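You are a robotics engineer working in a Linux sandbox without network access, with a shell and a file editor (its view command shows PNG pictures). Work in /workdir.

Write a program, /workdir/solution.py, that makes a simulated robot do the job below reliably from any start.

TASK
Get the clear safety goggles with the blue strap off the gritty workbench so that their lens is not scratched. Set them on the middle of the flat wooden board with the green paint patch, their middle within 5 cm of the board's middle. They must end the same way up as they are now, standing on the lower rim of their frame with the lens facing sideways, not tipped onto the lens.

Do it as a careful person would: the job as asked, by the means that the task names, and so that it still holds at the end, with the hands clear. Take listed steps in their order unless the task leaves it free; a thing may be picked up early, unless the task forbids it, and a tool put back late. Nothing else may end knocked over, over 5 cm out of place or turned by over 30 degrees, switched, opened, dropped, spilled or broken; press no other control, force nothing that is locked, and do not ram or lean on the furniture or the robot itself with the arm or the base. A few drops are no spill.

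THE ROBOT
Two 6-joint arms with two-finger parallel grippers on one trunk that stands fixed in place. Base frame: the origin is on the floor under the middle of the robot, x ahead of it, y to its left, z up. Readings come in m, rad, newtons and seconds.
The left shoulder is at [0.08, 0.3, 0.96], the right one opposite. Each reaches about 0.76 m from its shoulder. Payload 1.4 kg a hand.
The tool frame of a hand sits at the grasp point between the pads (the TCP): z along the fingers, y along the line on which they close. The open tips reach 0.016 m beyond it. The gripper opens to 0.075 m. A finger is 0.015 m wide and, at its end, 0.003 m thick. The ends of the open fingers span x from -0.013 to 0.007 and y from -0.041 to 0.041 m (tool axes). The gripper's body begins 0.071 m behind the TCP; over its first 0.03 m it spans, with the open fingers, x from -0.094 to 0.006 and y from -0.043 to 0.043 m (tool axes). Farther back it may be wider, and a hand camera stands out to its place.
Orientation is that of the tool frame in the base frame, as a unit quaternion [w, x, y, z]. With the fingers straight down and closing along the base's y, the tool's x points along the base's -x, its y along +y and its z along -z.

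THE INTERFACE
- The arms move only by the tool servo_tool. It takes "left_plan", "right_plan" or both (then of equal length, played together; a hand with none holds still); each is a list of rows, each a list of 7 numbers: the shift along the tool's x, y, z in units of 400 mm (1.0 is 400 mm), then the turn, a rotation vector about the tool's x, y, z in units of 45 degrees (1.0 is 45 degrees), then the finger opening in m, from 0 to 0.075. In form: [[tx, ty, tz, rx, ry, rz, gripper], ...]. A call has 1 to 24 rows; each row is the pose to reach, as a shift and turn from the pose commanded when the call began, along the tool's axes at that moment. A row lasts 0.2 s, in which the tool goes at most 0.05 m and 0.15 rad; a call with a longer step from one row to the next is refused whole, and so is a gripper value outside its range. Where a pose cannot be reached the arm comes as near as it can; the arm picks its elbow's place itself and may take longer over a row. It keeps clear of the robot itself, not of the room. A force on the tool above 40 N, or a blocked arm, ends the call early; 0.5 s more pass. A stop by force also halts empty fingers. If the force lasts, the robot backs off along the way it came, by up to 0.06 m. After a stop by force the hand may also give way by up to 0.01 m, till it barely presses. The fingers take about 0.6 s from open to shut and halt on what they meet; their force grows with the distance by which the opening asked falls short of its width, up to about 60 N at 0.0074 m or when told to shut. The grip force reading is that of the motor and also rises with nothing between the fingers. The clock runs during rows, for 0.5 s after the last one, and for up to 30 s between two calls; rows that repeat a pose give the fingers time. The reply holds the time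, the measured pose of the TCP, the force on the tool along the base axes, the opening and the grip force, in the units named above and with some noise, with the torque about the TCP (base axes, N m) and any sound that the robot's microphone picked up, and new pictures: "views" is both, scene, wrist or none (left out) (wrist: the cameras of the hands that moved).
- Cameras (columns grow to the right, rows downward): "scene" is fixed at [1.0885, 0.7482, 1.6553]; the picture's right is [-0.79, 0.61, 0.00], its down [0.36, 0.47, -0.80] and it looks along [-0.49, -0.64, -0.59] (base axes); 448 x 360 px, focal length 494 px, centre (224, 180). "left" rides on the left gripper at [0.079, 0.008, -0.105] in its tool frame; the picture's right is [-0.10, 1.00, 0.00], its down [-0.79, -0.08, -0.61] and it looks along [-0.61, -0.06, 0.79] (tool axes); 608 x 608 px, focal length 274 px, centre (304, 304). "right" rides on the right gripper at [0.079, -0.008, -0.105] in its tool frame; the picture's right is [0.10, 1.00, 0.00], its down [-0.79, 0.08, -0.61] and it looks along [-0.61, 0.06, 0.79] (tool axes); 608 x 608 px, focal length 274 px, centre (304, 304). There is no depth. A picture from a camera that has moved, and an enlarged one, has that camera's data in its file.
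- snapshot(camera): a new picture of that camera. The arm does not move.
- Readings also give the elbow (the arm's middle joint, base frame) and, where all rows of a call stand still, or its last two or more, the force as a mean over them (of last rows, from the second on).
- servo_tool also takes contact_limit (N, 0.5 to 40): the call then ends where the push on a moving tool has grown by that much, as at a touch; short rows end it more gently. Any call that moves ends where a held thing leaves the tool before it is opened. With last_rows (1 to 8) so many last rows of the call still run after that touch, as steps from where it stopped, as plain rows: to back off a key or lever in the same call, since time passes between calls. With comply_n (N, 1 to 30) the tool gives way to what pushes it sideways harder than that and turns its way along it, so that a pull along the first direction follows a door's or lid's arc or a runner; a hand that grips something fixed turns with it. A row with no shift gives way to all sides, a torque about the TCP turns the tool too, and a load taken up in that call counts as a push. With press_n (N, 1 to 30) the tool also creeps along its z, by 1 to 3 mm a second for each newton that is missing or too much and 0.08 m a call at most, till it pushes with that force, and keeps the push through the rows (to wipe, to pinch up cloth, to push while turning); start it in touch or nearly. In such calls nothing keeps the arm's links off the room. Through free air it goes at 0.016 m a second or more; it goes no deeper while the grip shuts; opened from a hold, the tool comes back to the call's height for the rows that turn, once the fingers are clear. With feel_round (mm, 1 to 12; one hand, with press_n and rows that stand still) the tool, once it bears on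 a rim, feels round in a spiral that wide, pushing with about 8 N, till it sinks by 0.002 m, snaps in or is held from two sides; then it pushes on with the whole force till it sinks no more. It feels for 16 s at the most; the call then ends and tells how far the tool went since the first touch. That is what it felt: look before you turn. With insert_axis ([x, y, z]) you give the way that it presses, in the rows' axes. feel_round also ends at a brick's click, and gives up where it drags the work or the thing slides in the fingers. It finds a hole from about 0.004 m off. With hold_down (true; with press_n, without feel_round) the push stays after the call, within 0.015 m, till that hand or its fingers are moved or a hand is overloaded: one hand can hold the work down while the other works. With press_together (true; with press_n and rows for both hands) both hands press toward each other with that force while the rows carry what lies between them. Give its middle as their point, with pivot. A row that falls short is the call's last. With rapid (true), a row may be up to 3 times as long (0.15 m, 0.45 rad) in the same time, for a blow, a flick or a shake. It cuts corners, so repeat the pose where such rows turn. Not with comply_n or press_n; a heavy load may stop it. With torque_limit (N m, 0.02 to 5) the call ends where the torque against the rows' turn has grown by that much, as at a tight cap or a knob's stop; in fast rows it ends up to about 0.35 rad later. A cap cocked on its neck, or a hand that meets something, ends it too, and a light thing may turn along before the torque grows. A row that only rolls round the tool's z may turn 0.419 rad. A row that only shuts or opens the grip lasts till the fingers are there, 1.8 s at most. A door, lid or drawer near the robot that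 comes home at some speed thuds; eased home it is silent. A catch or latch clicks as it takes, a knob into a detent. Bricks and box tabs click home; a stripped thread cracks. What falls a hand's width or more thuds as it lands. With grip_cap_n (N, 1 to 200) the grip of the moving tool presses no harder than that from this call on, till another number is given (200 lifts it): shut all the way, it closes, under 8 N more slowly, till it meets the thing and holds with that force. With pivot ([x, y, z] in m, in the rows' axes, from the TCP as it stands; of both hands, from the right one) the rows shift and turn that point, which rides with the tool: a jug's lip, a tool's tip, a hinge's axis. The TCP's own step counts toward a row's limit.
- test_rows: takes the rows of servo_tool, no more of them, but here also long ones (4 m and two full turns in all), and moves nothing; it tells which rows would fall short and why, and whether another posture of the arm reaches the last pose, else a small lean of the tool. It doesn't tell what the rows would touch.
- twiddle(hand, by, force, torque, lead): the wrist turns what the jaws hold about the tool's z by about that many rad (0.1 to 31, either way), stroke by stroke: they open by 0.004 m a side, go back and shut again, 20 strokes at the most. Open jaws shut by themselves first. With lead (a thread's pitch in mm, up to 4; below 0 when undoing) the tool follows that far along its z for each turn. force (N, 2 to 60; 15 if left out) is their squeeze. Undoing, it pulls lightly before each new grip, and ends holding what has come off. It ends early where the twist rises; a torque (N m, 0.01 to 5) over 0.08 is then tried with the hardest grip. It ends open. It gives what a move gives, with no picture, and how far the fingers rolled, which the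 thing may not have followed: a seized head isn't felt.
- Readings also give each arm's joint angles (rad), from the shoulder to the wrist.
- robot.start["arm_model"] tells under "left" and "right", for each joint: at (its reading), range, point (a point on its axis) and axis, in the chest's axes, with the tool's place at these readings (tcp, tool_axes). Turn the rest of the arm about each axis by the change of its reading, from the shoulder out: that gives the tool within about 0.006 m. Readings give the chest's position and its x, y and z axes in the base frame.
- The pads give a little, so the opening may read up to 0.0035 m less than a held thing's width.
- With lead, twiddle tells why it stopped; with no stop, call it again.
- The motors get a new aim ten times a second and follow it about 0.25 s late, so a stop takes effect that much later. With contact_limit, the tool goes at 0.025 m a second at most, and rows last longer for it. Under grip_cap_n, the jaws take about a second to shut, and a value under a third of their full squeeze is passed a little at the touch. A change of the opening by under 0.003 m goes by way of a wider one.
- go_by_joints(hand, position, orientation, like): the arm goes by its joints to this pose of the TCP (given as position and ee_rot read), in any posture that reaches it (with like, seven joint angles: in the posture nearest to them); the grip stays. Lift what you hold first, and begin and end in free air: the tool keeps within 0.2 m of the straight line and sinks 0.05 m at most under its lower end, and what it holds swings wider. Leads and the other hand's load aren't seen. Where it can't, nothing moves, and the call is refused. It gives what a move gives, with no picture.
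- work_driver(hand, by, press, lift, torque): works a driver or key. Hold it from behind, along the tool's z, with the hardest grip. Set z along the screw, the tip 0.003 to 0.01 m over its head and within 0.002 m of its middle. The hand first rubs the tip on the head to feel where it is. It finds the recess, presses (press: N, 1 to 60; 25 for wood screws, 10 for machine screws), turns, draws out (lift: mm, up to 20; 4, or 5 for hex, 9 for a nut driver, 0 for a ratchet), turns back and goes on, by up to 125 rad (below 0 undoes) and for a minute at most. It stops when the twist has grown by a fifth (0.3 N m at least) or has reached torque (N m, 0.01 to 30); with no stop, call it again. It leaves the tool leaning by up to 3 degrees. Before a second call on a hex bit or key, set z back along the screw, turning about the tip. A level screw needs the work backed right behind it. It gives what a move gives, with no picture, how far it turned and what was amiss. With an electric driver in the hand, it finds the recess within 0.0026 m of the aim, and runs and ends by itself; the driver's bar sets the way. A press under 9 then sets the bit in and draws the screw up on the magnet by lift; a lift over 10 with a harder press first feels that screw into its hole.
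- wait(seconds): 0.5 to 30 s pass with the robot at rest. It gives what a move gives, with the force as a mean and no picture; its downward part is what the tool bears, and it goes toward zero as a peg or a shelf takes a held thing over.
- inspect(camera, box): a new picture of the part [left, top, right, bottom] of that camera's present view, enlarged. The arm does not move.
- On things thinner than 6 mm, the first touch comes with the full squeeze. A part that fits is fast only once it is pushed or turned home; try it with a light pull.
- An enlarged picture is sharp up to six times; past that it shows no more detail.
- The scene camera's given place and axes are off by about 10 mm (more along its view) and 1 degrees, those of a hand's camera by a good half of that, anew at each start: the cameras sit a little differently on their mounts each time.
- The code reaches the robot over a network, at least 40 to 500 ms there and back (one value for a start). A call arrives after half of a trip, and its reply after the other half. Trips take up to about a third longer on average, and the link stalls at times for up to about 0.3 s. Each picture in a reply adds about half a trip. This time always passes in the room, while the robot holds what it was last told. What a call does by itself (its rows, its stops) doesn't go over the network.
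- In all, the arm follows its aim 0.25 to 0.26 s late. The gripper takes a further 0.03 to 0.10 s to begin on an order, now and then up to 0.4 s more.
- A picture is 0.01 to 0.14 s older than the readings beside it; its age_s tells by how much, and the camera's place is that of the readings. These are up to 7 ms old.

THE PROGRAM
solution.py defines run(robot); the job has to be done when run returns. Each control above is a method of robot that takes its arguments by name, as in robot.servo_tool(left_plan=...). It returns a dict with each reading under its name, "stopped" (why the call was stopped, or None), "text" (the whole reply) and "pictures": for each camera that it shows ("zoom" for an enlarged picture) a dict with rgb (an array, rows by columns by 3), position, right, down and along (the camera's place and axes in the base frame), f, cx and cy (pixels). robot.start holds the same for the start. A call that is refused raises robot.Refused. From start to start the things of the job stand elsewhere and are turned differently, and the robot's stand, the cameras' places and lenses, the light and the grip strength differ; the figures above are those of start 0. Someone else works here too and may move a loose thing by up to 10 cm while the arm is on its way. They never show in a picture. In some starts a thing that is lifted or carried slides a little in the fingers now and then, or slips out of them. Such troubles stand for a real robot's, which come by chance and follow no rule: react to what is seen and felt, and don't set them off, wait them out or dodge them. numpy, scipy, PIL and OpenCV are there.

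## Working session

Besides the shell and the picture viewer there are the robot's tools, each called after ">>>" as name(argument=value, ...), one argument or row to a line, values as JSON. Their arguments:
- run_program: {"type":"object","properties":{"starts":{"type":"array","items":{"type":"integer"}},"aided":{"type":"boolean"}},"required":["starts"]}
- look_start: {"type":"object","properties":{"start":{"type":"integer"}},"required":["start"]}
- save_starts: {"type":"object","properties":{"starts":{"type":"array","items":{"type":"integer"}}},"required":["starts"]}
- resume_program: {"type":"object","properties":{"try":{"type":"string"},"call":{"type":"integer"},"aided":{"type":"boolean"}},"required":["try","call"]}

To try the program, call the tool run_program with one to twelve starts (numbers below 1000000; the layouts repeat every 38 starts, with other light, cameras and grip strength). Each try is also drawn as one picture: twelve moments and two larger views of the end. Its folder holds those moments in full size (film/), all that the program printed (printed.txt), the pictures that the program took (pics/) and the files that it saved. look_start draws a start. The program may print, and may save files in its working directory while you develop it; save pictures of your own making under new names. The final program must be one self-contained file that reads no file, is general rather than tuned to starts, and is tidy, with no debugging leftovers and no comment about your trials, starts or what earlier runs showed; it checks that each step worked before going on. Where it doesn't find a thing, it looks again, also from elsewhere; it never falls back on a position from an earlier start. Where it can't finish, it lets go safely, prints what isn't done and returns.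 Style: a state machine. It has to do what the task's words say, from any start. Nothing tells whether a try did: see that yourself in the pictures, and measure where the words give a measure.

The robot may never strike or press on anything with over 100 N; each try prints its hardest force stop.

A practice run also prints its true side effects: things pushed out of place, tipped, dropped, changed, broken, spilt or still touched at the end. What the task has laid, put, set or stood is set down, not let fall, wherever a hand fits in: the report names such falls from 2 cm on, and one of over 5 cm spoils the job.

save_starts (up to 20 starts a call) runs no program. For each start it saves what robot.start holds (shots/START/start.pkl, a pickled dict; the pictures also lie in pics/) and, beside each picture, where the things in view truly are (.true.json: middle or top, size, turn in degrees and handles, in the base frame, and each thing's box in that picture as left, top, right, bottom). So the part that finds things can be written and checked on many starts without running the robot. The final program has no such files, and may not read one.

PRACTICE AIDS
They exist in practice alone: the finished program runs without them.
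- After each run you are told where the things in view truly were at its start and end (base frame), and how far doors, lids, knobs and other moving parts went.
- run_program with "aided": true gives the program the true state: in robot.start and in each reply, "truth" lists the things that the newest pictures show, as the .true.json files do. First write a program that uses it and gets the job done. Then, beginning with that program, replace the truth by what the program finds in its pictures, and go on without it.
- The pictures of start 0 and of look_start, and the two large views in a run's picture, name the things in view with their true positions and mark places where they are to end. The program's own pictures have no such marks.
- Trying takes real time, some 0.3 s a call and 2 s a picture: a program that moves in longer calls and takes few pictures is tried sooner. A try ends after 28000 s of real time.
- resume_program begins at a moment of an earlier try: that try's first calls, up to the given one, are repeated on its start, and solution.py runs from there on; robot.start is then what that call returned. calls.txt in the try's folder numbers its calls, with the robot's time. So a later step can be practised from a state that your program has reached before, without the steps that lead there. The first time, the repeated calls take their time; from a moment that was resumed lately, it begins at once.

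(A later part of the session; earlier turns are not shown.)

View /workdir/dev/mont0.png

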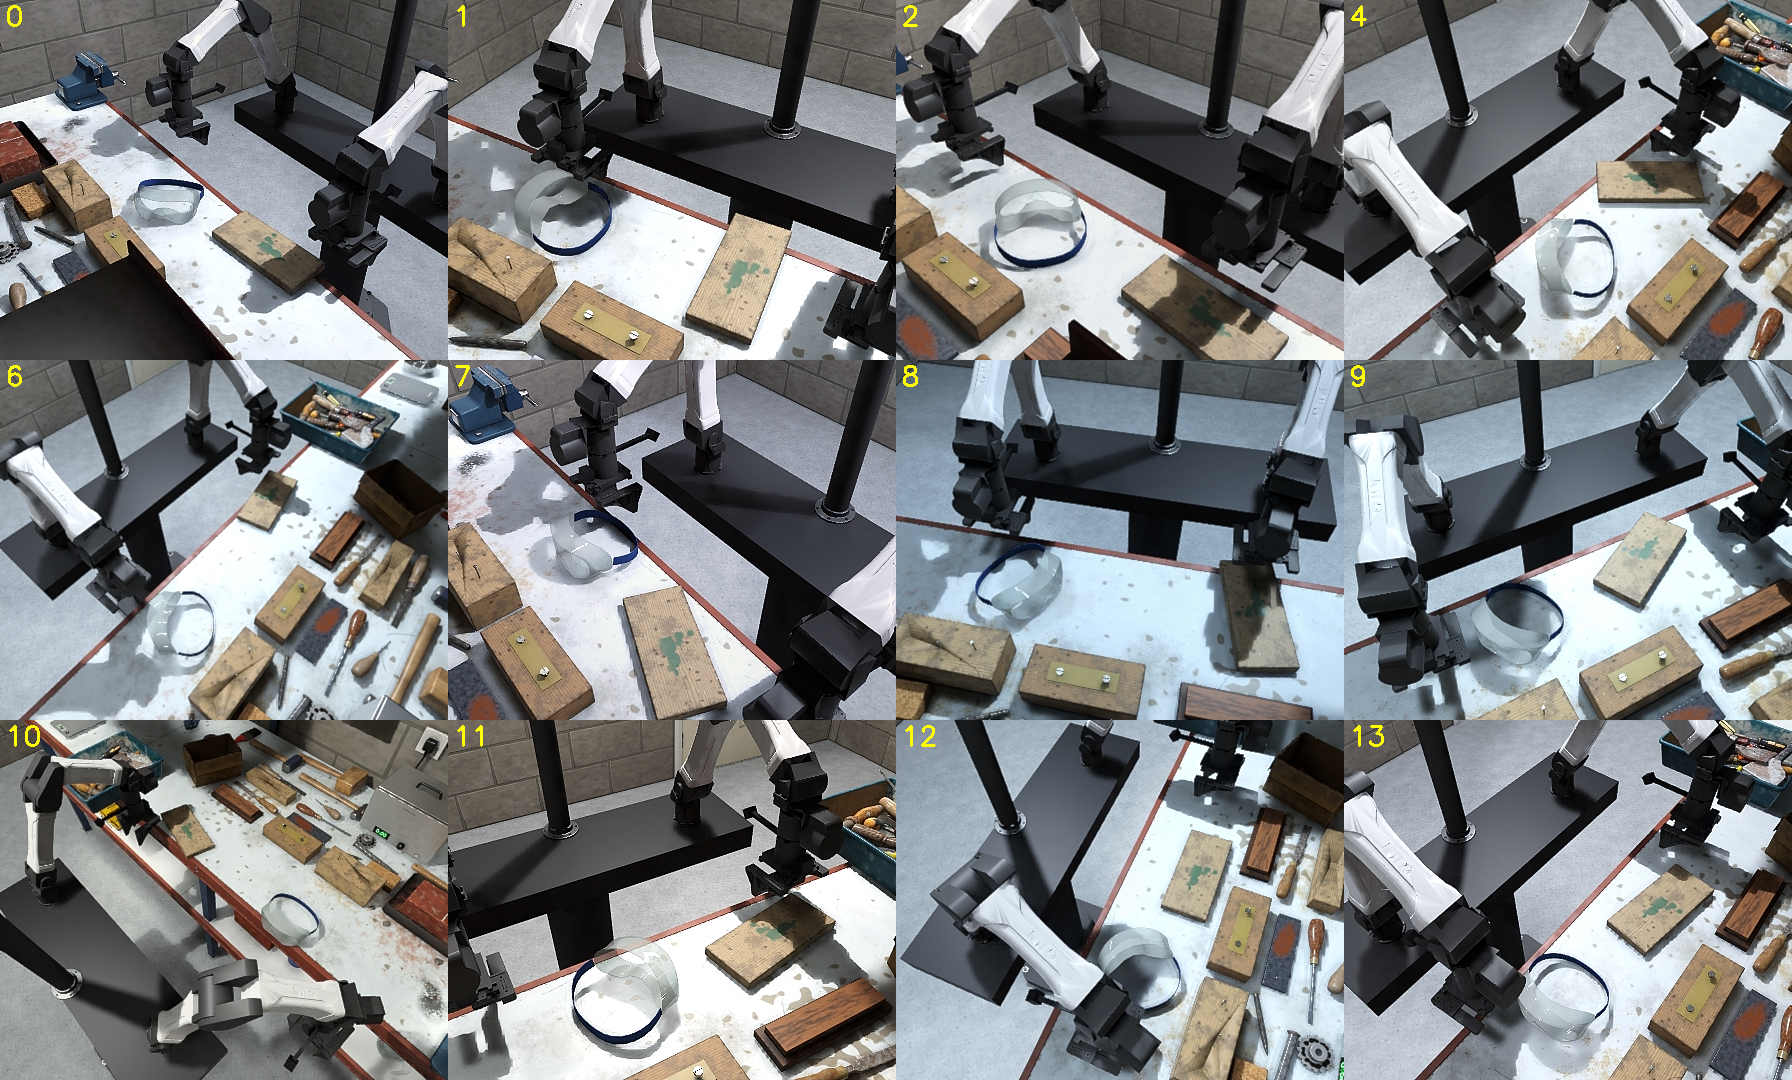

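View /workdir/dev/mont1.png

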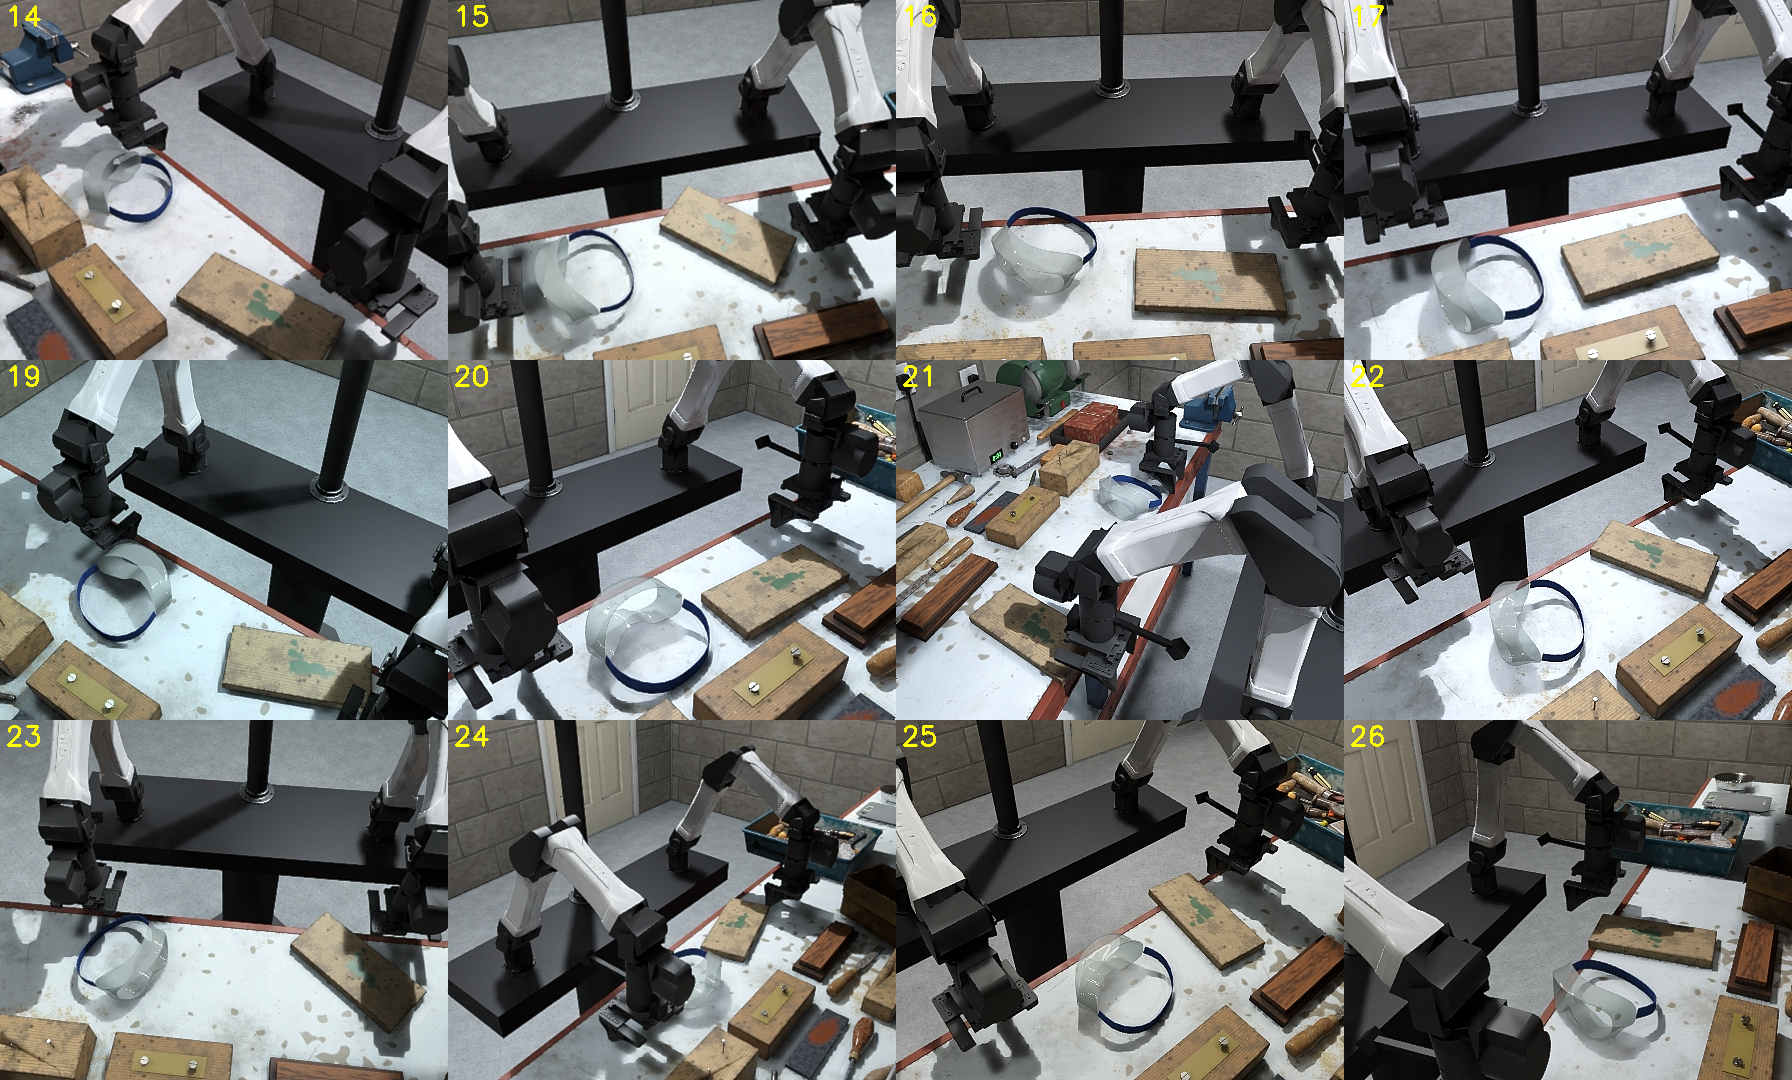

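View /workdir/dev/mont2.png

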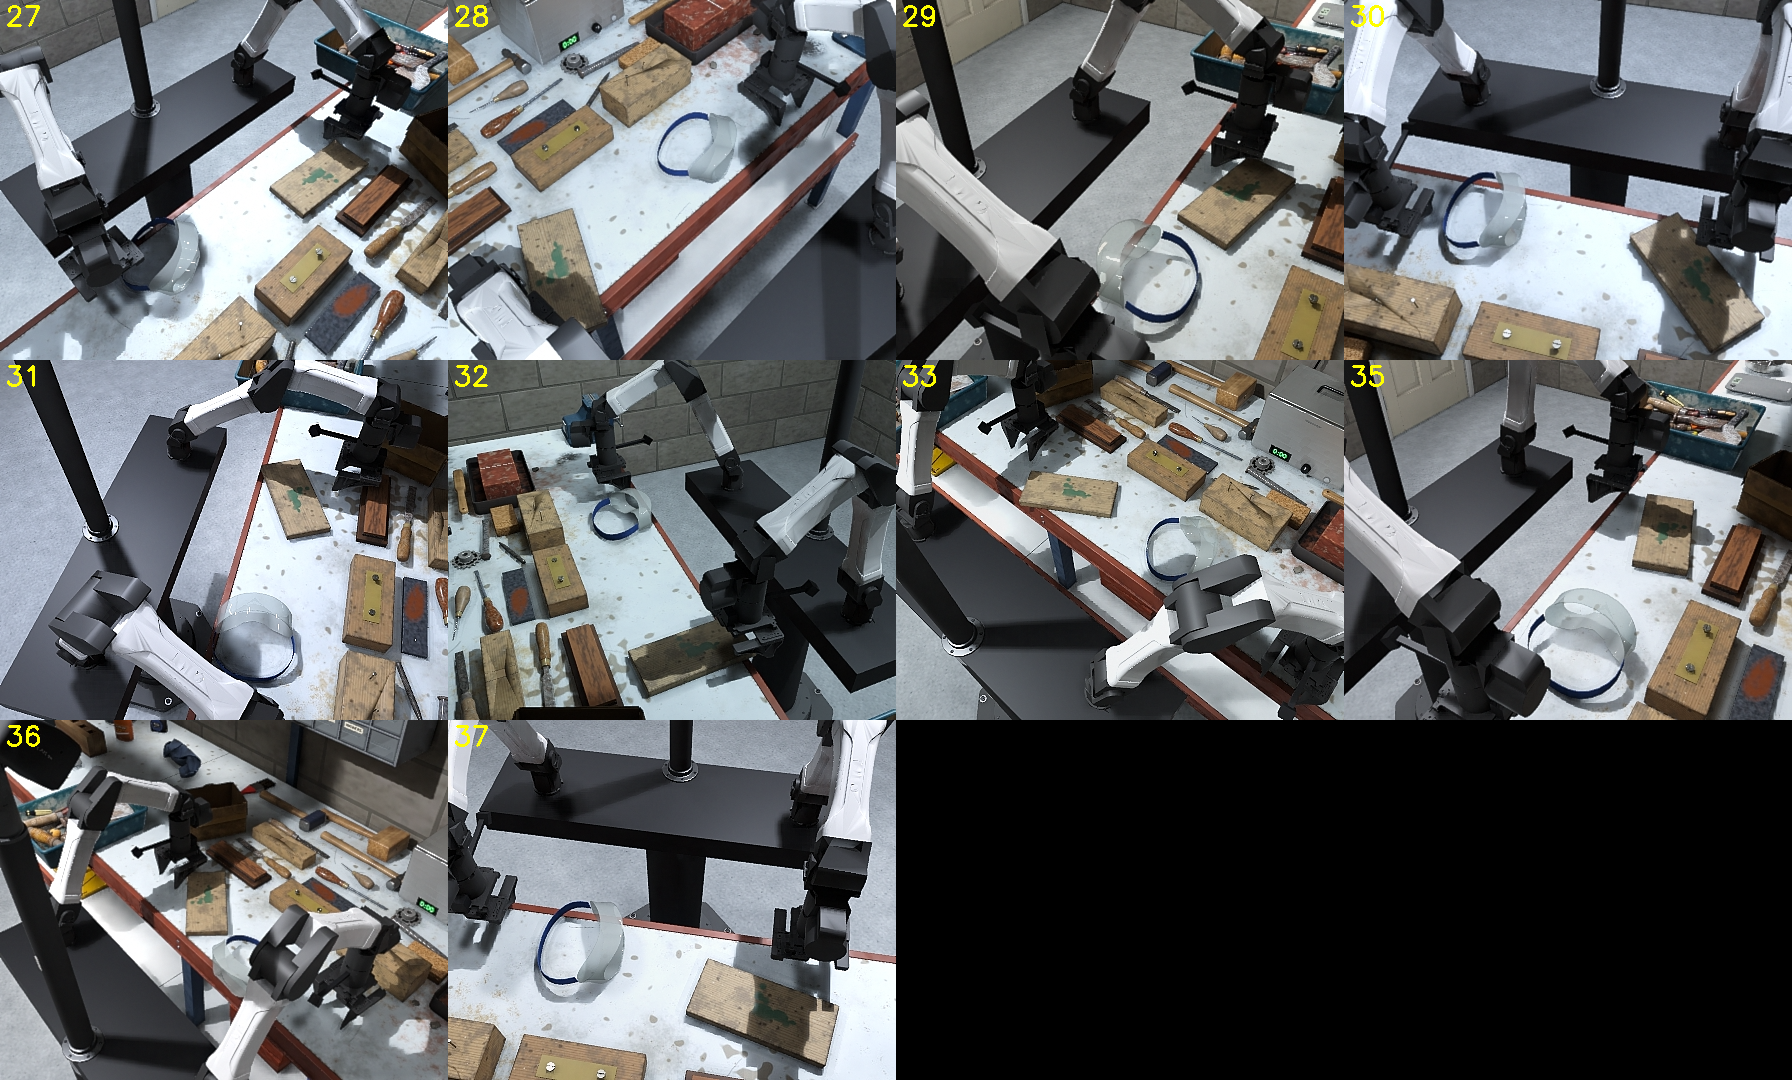

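```bash
cd /workdir && cat > dev/base.py <<'E'
import numpy as np, pickle, time
from scipy.spatial.transform import Rotation as Rot

def rot_of(q): return Rot.from_quat([q[1],q[2],q[3],q[0]]).as_matrix()
def tool_rot(az, tilt, roll=0.0):
    down=np.diag([-1.,1.,-1.])
    return Rot.from_euler('z',az).as_matrix()@Rot.from_euler('y',-tilt).as_matrix()@down@Rot.from_euler('z',roll).as_matrix()

class Bot:
    def __init__(s, robot):
        s.r=robot; s.last=robot.start; s.log=[('start',robot.start)]
        s.grip={'left':0.075,'right':0.075}
    def keep(s,tag,rep):
        s.log.append((tag,rep))
        if 'left_position' in rep or 'right_position' in rep:
            s.last={**s.last,**rep}
        return rep
    def pose(s,h): return np.array(s.last[h+'_position']), rot_of(s.last[h+'_ee_rot'])
    def move(s,h,p,R,step=0.035,turn=0.12,hold=1,tag='move',**kw):
        p0,R0=s.pose(h)
        d=R0.T@(np.array(p)-p0); w=Rot.from_matrix(R0.T@R).as_rotvec()
        n=int(max(1,np.ceil(np.linalg.norm(d)/step),np.ceil(np.linalg.norm(w)/turn)))
        if n+hold>24:
            s.move(h,p0+R0@d/2,R0@Rot.from_rotvec(w/2).as_matrix(),step,turn,0)
            return s.move(h,p,R,step,turn,hold,tag,**kw)
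        rows=[[*(d*k/n/0.4),*(w*k/n/(np.pi/4)),s.grip[h]] for k in list(range(1,n+1))+[n]*hold]
        rows=[[float(v) for v in r] for r in rows]
        rep=s.keep(tag,s.r.servo_tool(**{h+'_plan':rows},**kw))
        p1,R1=s.pose(h)
        print(tag,h,'t',rep['time_s'],'err mm',np.round((p1-p)*1000,1),'deg',np.round(np.degrees(Rot.from_matrix(R1@R.T).as_rotvec()),1),'F',rep[h+'_ft_force'],'open',rep[h+'_opening'],rep[h+'_grasp_force'],rep['stopped'])
        return rep
    def save(s):
        pickle.dump(s.log,open('log.pkl','wb'))
E
cat dev/base.py > solution.py; cat >> solution.py <<'E'

def project(pic,P):
    d=np.atleast_2d(P)-pic['position']
    z=d@pic['along']
    return np.c_[pic['cx']+pic['f']*(d@pic['right'])/z, pic['cy']+pic['f']*(d@pic['down'])/z]

def run(robot):
    b=Bot(robot)
    print(robot.start['truth'])
    T={t['name']:t for t in robot.start['truth']}
    g=np.array(T['safety goggles']['centre'])
    for h in ('right','left'):
        p,R=b.pose(h)
        b.move(h,[p[0],p[1],1.0],R)
    rep=b.move('right',[0.25,-0.5,1.0],tool_rot(-0.8,0),views='both')
    print(rep['text'])
    pic=rep['pictures']['scene']
    u,v=project(pic,g)[0]
    rep=b.keep('zoom',robot.inspect(camera='scene',box=[int(u-62),int(v-55),int(u+62),int(v+55)]))
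    print(rep['text'], rep.keys(), {k:(v.shape if k=='rgb' else v) for k,v in rep['pictures']['zoom'].items()})
    for az,tilt,dist,dz in [(0.0,0.0,0.07,0.09),(0.0,0.5,0.12,0.1),(0.9,0.3,0.1,0.09),(-0.9,0.3,0.1,0.09),(1.5,0.0,0.07,0.08),(-1.5,0.0,0.07,0.08)]:
        p=g+np.array([-np.cos(az)*dist,-np.sin(az)*dist,dz])
        rep=b.move('right',p,tool_rot(az,tilt),views='wrist',tag='look')
        pic=rep['pictures']['right']
        print(project(pic,g))
    b.save()
E
```

```text
(no output)
```

>>> run_program(
  starts=[1],
  aided=true,
)

```text
start 1: the program ran to its end; ended at 31 s after 11 calls; force stops 0; side effects: none; picture: runs/004_start1/film.png
truly, at the start (base frame, m): safety goggles middle [0.441, -0.259, 0.897], turned -3.0 degrees; old painted board middle [0.393, 0.08, 0.87], turned -86.0 degrees; oilstone middle [0.602, 0.23, 0.876], turned -90.0 degrees; paring chisel middle [0.685, 0.21, 0.87], turned 84.0 degrees; pine block middle [0.605, -0.285, 0.895], turned -90.0 degrees; wedge carton middle [0.671, 0.443, 0.918], turned -111.0 degrees; nail middle [0.605, -0.23, 0.946], slid to 0.0 (shut 0.0, open 0.029); left screw thread middle [0.605, -0.005, 0.91], slid to -0.0075 (shut -0.008, open 0.0); left screw middle [0.605, -0.005, 0.917], turned to -1080.0 degrees (shut -1080.0, open 0.0); right screw middle [0.605, -0.085, 0.909], turned to 0.0 degrees (shut -1080.0, open 0.0); marked pine rail middle [0.765, 0.2, 0.88], turned -90.0 degrees; sanding block middle [0.695, -0.355, 0.875], turned -88.0 degrees; beech block with a brass plate middle [0.605, -0.045, 0.883], turned -90.0 degrees; centre punch middle [0.698, -0.215, 0.865], turned -66.0 degrees
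truly, at the end (base frame, m): safety goggles middle [0.441, -0.259, 0.897], turned -3.0 degrees; old painted board middle [0.393, 0.08, 0.87], turned -86.0 degrees; nail middle [0.605, -0.23, 0.946], slid to 0.0 (shut 0.0, open 0.029); right screw middle [0.605, -0.085, 0.909], turned to 0.0 degrees (shut -1080.0, open 0.0); pine block middle [0.605, -0.285, 0.895], turned -90.0 degrees; beech block with a brass plate middle [0.605, -0.045, 0.883], turned -90.0 degrees; oilstone middle [0.602, 0.23, 0.876], turned -90.0 degrees; left screw middle [0.605, -0.005, 0.917], turned to -1080.0 degrees (shut -1080.0, open 0.0); left screw thread middle [0.605, -0.005, 0.91], slid to -0.0075 (shut -0.008, open 0.0); centre punch middle [0.698, -0.215, 0.865], turned -66.0 degrees; sanding block middle [0.695, -0.355, 0.875], turned -88.0 degrees; mortar lump middle [0.563, -0.465, 0.865], turned -40.0 degrees; steel flat bar middle [0.705, -0.045, 0.865], turned -90.0 degrees; wedge carton middle [0.671, 0.443, 0.918], turned -111.0 degrees; paring chisel middle [0.685, 0.21, 0.87], turned 84.0 degrees; burred cold chisel middle [0.752, -0.3, 0.87], turned -95.0 degrees
truly, parts that move: nail slides from 0 (shut) to 29 (open) mm: 0 at the start, 0 to 0 on the way, 0 at the end; left screw thread slides from -8 (shut) to 0 (open) mm: -7.5 at the start, -7.5 to -7.5 on the way, -7.5 at the end; left screw turns from -1080 (shut) to 0 (open) degrees: -1080 at the start, -1080 to -1080 on the way, -1080 at the end; right screw turns from -1080 (shut) to 0 (open) degrees: 0 at the start, 0 to 0 on the way, 0 at the end; vice jaw slides from 0 (shut) to 80 (open) mm: 0 at the start, 0 to 0 on the way, 0 at the end; vice screw bar turns from 0 (shut) to 200 (open) degrees: 0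 at the start, 0 to 0 on the way, 0 at the end
punch', 'centre': [0.698, -0.215, 0.865], 'size': [0.123, 0.011, 0.011], 'yaw': -66.0, 'tilt': 0, 'foot_top_z': [0.86, 0.871]}]
move right t 1.8 err mm [-2.6  0.3 -3.9] deg [ 0.  1. -0.] F [0.1, -1.8, -2.0] open 0.075 0.0 None
move left t 3.6 err mm [ 0.4  1.6 -4.6] deg [0.  0.6 0.1] F [-1.1, -0.6, -1.5] open 0.0748 0.1 None
move right t 6.1 err mm [0.7 0.2 5.1] deg [-0.3 -0.9  0.3] F [-3.6, 5.7, -3.2] open 0.075 0.0 None
time_s: 6.1
left_position: [0.3977, 0.2981, 0.9955]
left_ee_rot: [-0.005, 0.004, 1.0, -0.003]
left_ft_force: [0.3, -0.5, 0.3]
left_torque: [0.01, -0.06, 0.02]
left_opening: 0.0748
left_grasp_force: 0.0
left_joint angles: [0.002, 0.447, 0.0, 1.215, 1.487, 1.564, -0.007]
left_elbow: [0.1947, 0.3009, 1.1967]
right_position: [0.2507, -0.4998, 1.0051]
right_ee_rot: [0.008, 0.387, 0.922, 0.001]
right_ft_force: [-3.6, 5.7, -3.2]
right_torque: [-0.04, 0.04, -0.02]
right_opening: 0.075
right_grasp_force: 0.0
right_joint angles: [-0.812, 0.175, 0.0, 1.534, 1.419, 1.562, -0.017]
right_elbow: [0.1058, -0.3469, 1.2214]
right joints allow a turn about the tool's z of: [2.094, -2.094]
chest position: [0.0001, 0.0, 0.96]
chest axes: [[1.0, 0.0, 0.0], [0.0, 1.0, 0.0], [0.0, 0.0, 1.0]]
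3.27 times; it has an f, cx and cy of its own dict_keys(['stopped', 'text', '3.27 times; it has an f, cx and cy of its own', 'truth', 'pictures']) {'position': array([0.8999, 0.2155, 1.5695]), 'right': array([-0.4796,  0.8775,  0.    ]), 'down': array([ 0.6023,  0.3291, -0.7273]), 'along': array([-0.6382, -0.3488, -0.6864]), 'f': 1618.5, 'cx': 570.9, 'cy': 81.8, 'age_s': 0.027, 'rgb': (360, 448, 3)}
look right t 9.5 err mm [ 1.6 -0.7  1.2] deg [ 0.6 -0.1 -0.3] F [-6.7, -0.6, -3.1] open 0.075 0.0 None
[[297.6365054  299.73833432]]
look right t 11.7 err mm [ 1.8 -0.8 -0.7] deg [-0.1  0.4  0.1] F [2.7, -0.6, 2.4] open 0.075 0.2 None
[[300.45155784 260.70631756]]
look right t 14.5 err mm [-0.9  1.1 -1.3] deg [-0.2 -0.5 -0.3] F [-3.8, 2.9, -1.3] open 0.075 0.1 None
[[298.05079143 286.16882361]]
look right t 18.7 err mm [-1.6 -2.7  0.2] deg [0.4 0.  0.7] F [-2.2, -2.1, -1.1] open 0.075 0.1 None
[[299.20732095 284.87705614]]
look right t 23.9 err mm [-0.6  2.5  1.8] deg [-0.3 -0.2 -0.4] F [-4.7, -0.2, -1.9] open 0.075 0.1 None
[[296.8819528  307.01148417]]
move right t 27.4 err mm [-0.2 -1.7  0.8] deg [0.  0.2 0.3] F [4.9, 0.8, 1.6] open 0.075 0.0 None
look right t 31.1 err mm [ 2.9 -0.2 -4.5] deg [ 0.1  0.7 -0.2] F [4.6, 0.8, 1.8] open 0.075 0.1 None
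[[294.56700276 311.44912184]]
```

```bash
cd /workdir && ls runs/004_start1 runs/004_start1/pics; cat runs/004_start1/calls.txt; python3 - <<'E'
import pickle, numpy as np, cv2
L=pickle.load(open('/workdir/runs/004_start1/log.pkl','rb'))
ims=[r['pictures']['right']['rgb'][...,::-1] for t,r in L if t=='look']
cv2.imwrite('/workdir/dev/a.png',np.vstack([np.hstack(ims[:3]),np.hstack(ims[3:6])]))
z=[r['pictures']['zoom']['rgb'][...,::-1] for t,r in L if t=='zoom'][0]
cv2.imwrite('/workdir/dev/z.png',cv2.resize(z,None,fx=2,fy=2,interpolation=cv2.INTER_CUBIC))
E
```

```text
runs/004_start1:
calls.txt
film
film.png
log.pkl
pics
printed.txt
solution.py

runs/004_start1/pics:
000_left.json
000_left.png
000_right.json
000_right.png
000_scene.json
000_scene.png
003_right.json
003_right.png
003_scene.json
003_scene.png
004_zoom.json
004_zoom.png
005_right.json
005_right.png
006_right.json
006_right.png
008_right.json
008_right.png
009_right.json
009_right.png
011_right.json
011_right.png
014_right.json
014_right.png
1 1.8 s servo_tool
2 3.6 s servo_tool
3 6.1 s servo_tool
4 6.7 s inspect
5 9.5 s servo_tool
6 11.7 s servo_tool
7 14.5 s servo_tool
8 18.7 s servo_tool
9 23.9 s servo_tool
10 27.4 s servo_tool
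11 31.1 s servo_tool
```

View /workdir/dev/a.png

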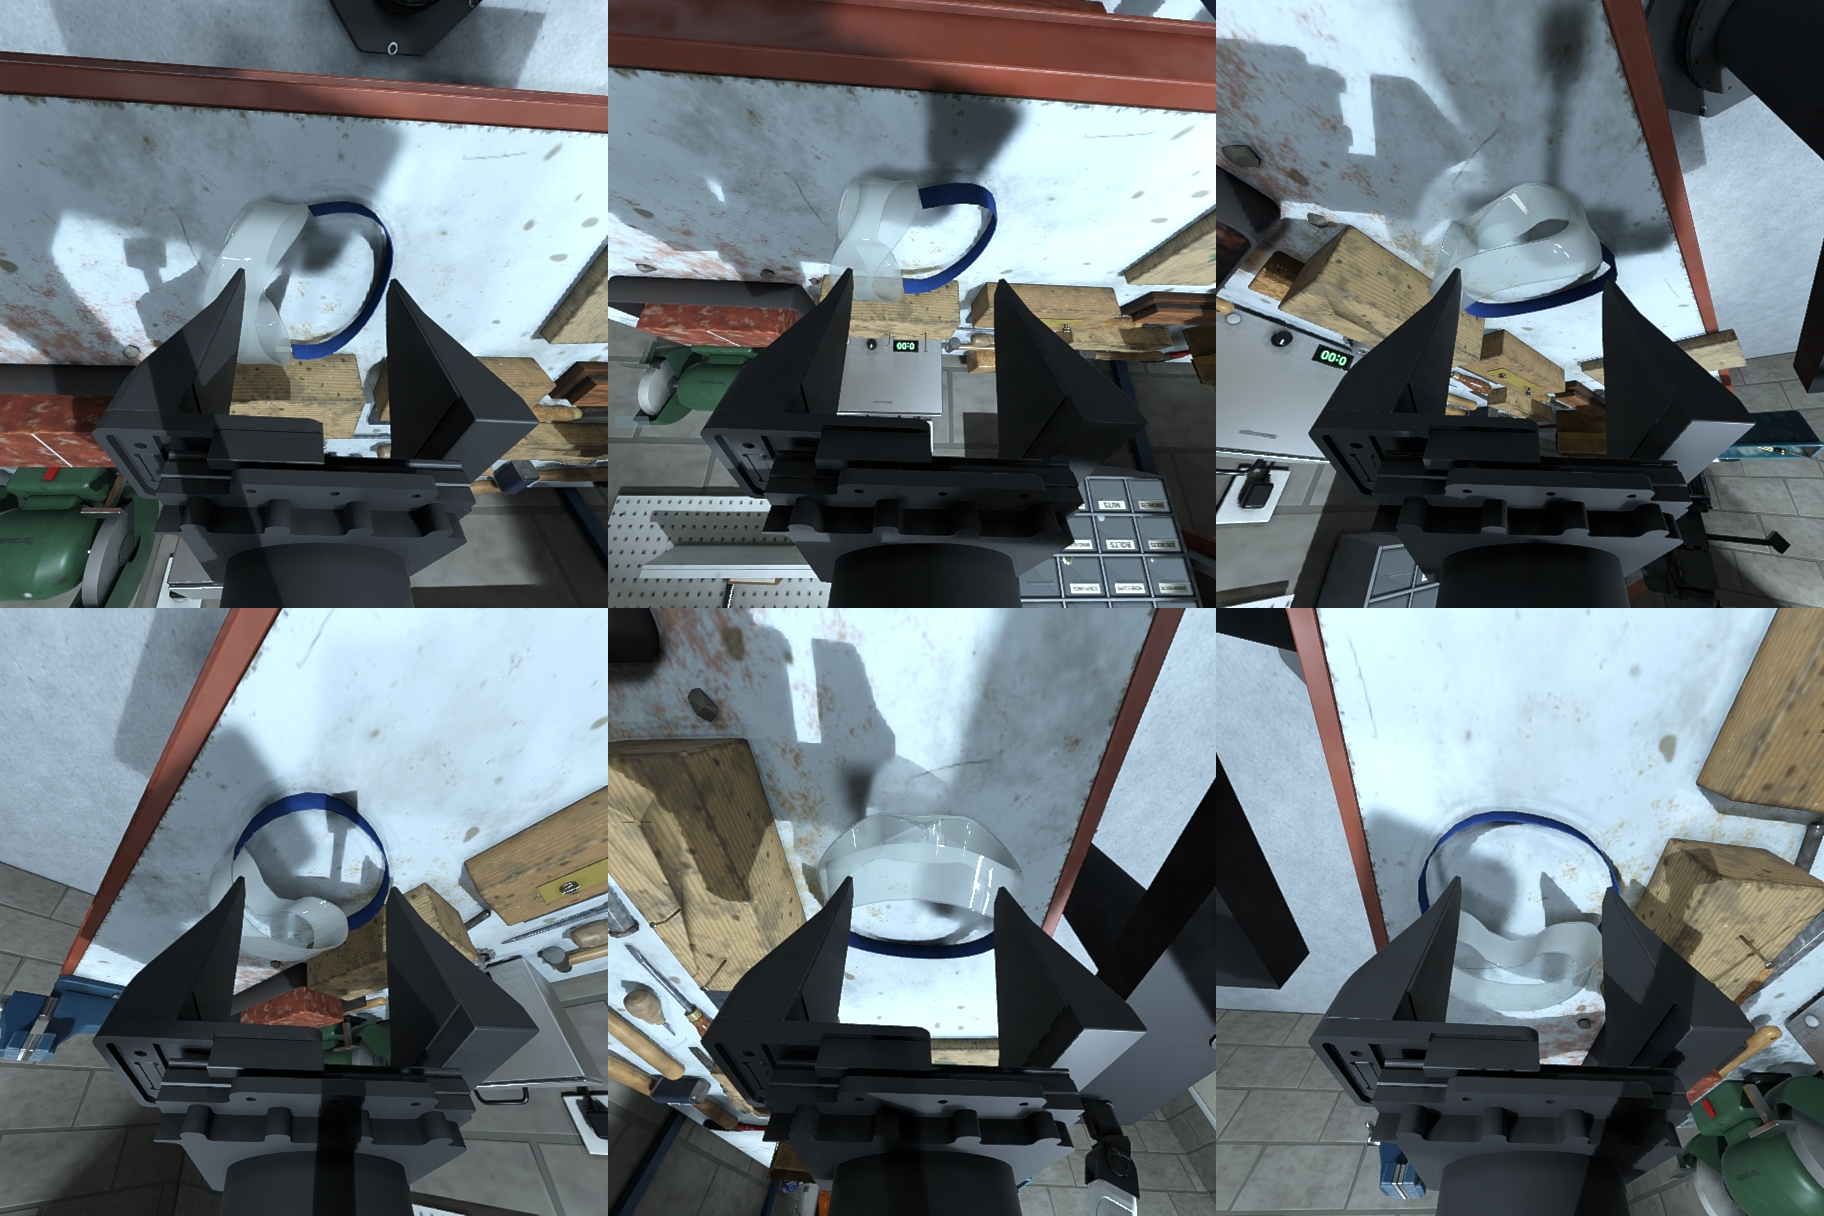

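View /workdir/dev/z.png

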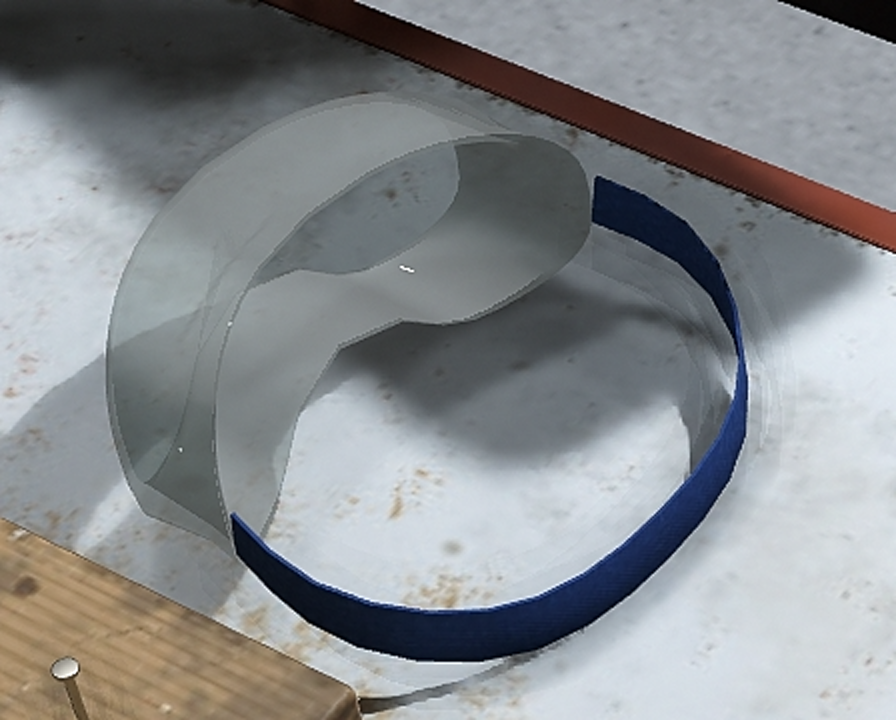

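```bash
cd /workdir && cat dev/base.py > solution.py; cat >> solution.py <<'E'

def project(pic,P):
    d=np.atleast_2d(P)-pic['position']
    z=d@pic['along']
    return np.c_[pic['cx']+pic['f']*(d@pic['right'])/z, pic['cy']+pic['f']*(d@pic['down'])/z]

def zoom(b,cam,pic,P,rad,tag):
    u,v=project(pic,P)[0]
    r=rad*pic['f']/((P-pic['position'])@pic['along'])
    H,W=pic['rgb'].shape[:2]
    box=[int(max(0,u-r)),int(max(0,v-r)),int(min(W,u+r)),int(min(H,v+r))]
    return b.keep(tag,b.r.inspect(camera=cam,box=box))

def run(robot):
    b=Bot(robot)
    T={t['name']:t for t in robot.start['truth']}
    g=np.array(T['safety goggles']['centre']); bd=np.array(T['old painted board']['centre'])
    for h in ('right','left'):
        p,R=b.pose(h)
        b.move(h,[p[0],p[1],1.0],R)
    b.move('left',[0.2,0.4,1.05],tool_rot(0.3,0.3))
    rep=b.move('right',[0.2,-0.4,1.05],tool_rot(-0.3,0.3),views='both',tag='park')
    pic=rep['pictures']['scene']
    zoom(b,'scene',pic,g,0.105,'zoomg')
    zoom(b,'scene',pic,bd,0.15,'zoomb')
    rep=b.move('right',[g[0]-0.2,g[1]-0.05,1.1],tool_rot(0.2,0.4),views='wrist',tag='over')
    rep=b.move('right',[g[0]-0.14,g[1],0.95],tool_rot(0.0,0.9),views='wrist',tag='side')
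    zoom(b,'right',rep['pictures']['right'],g,0.11,'zoomside')
    b.save()
E
```

```text
(no output)
```

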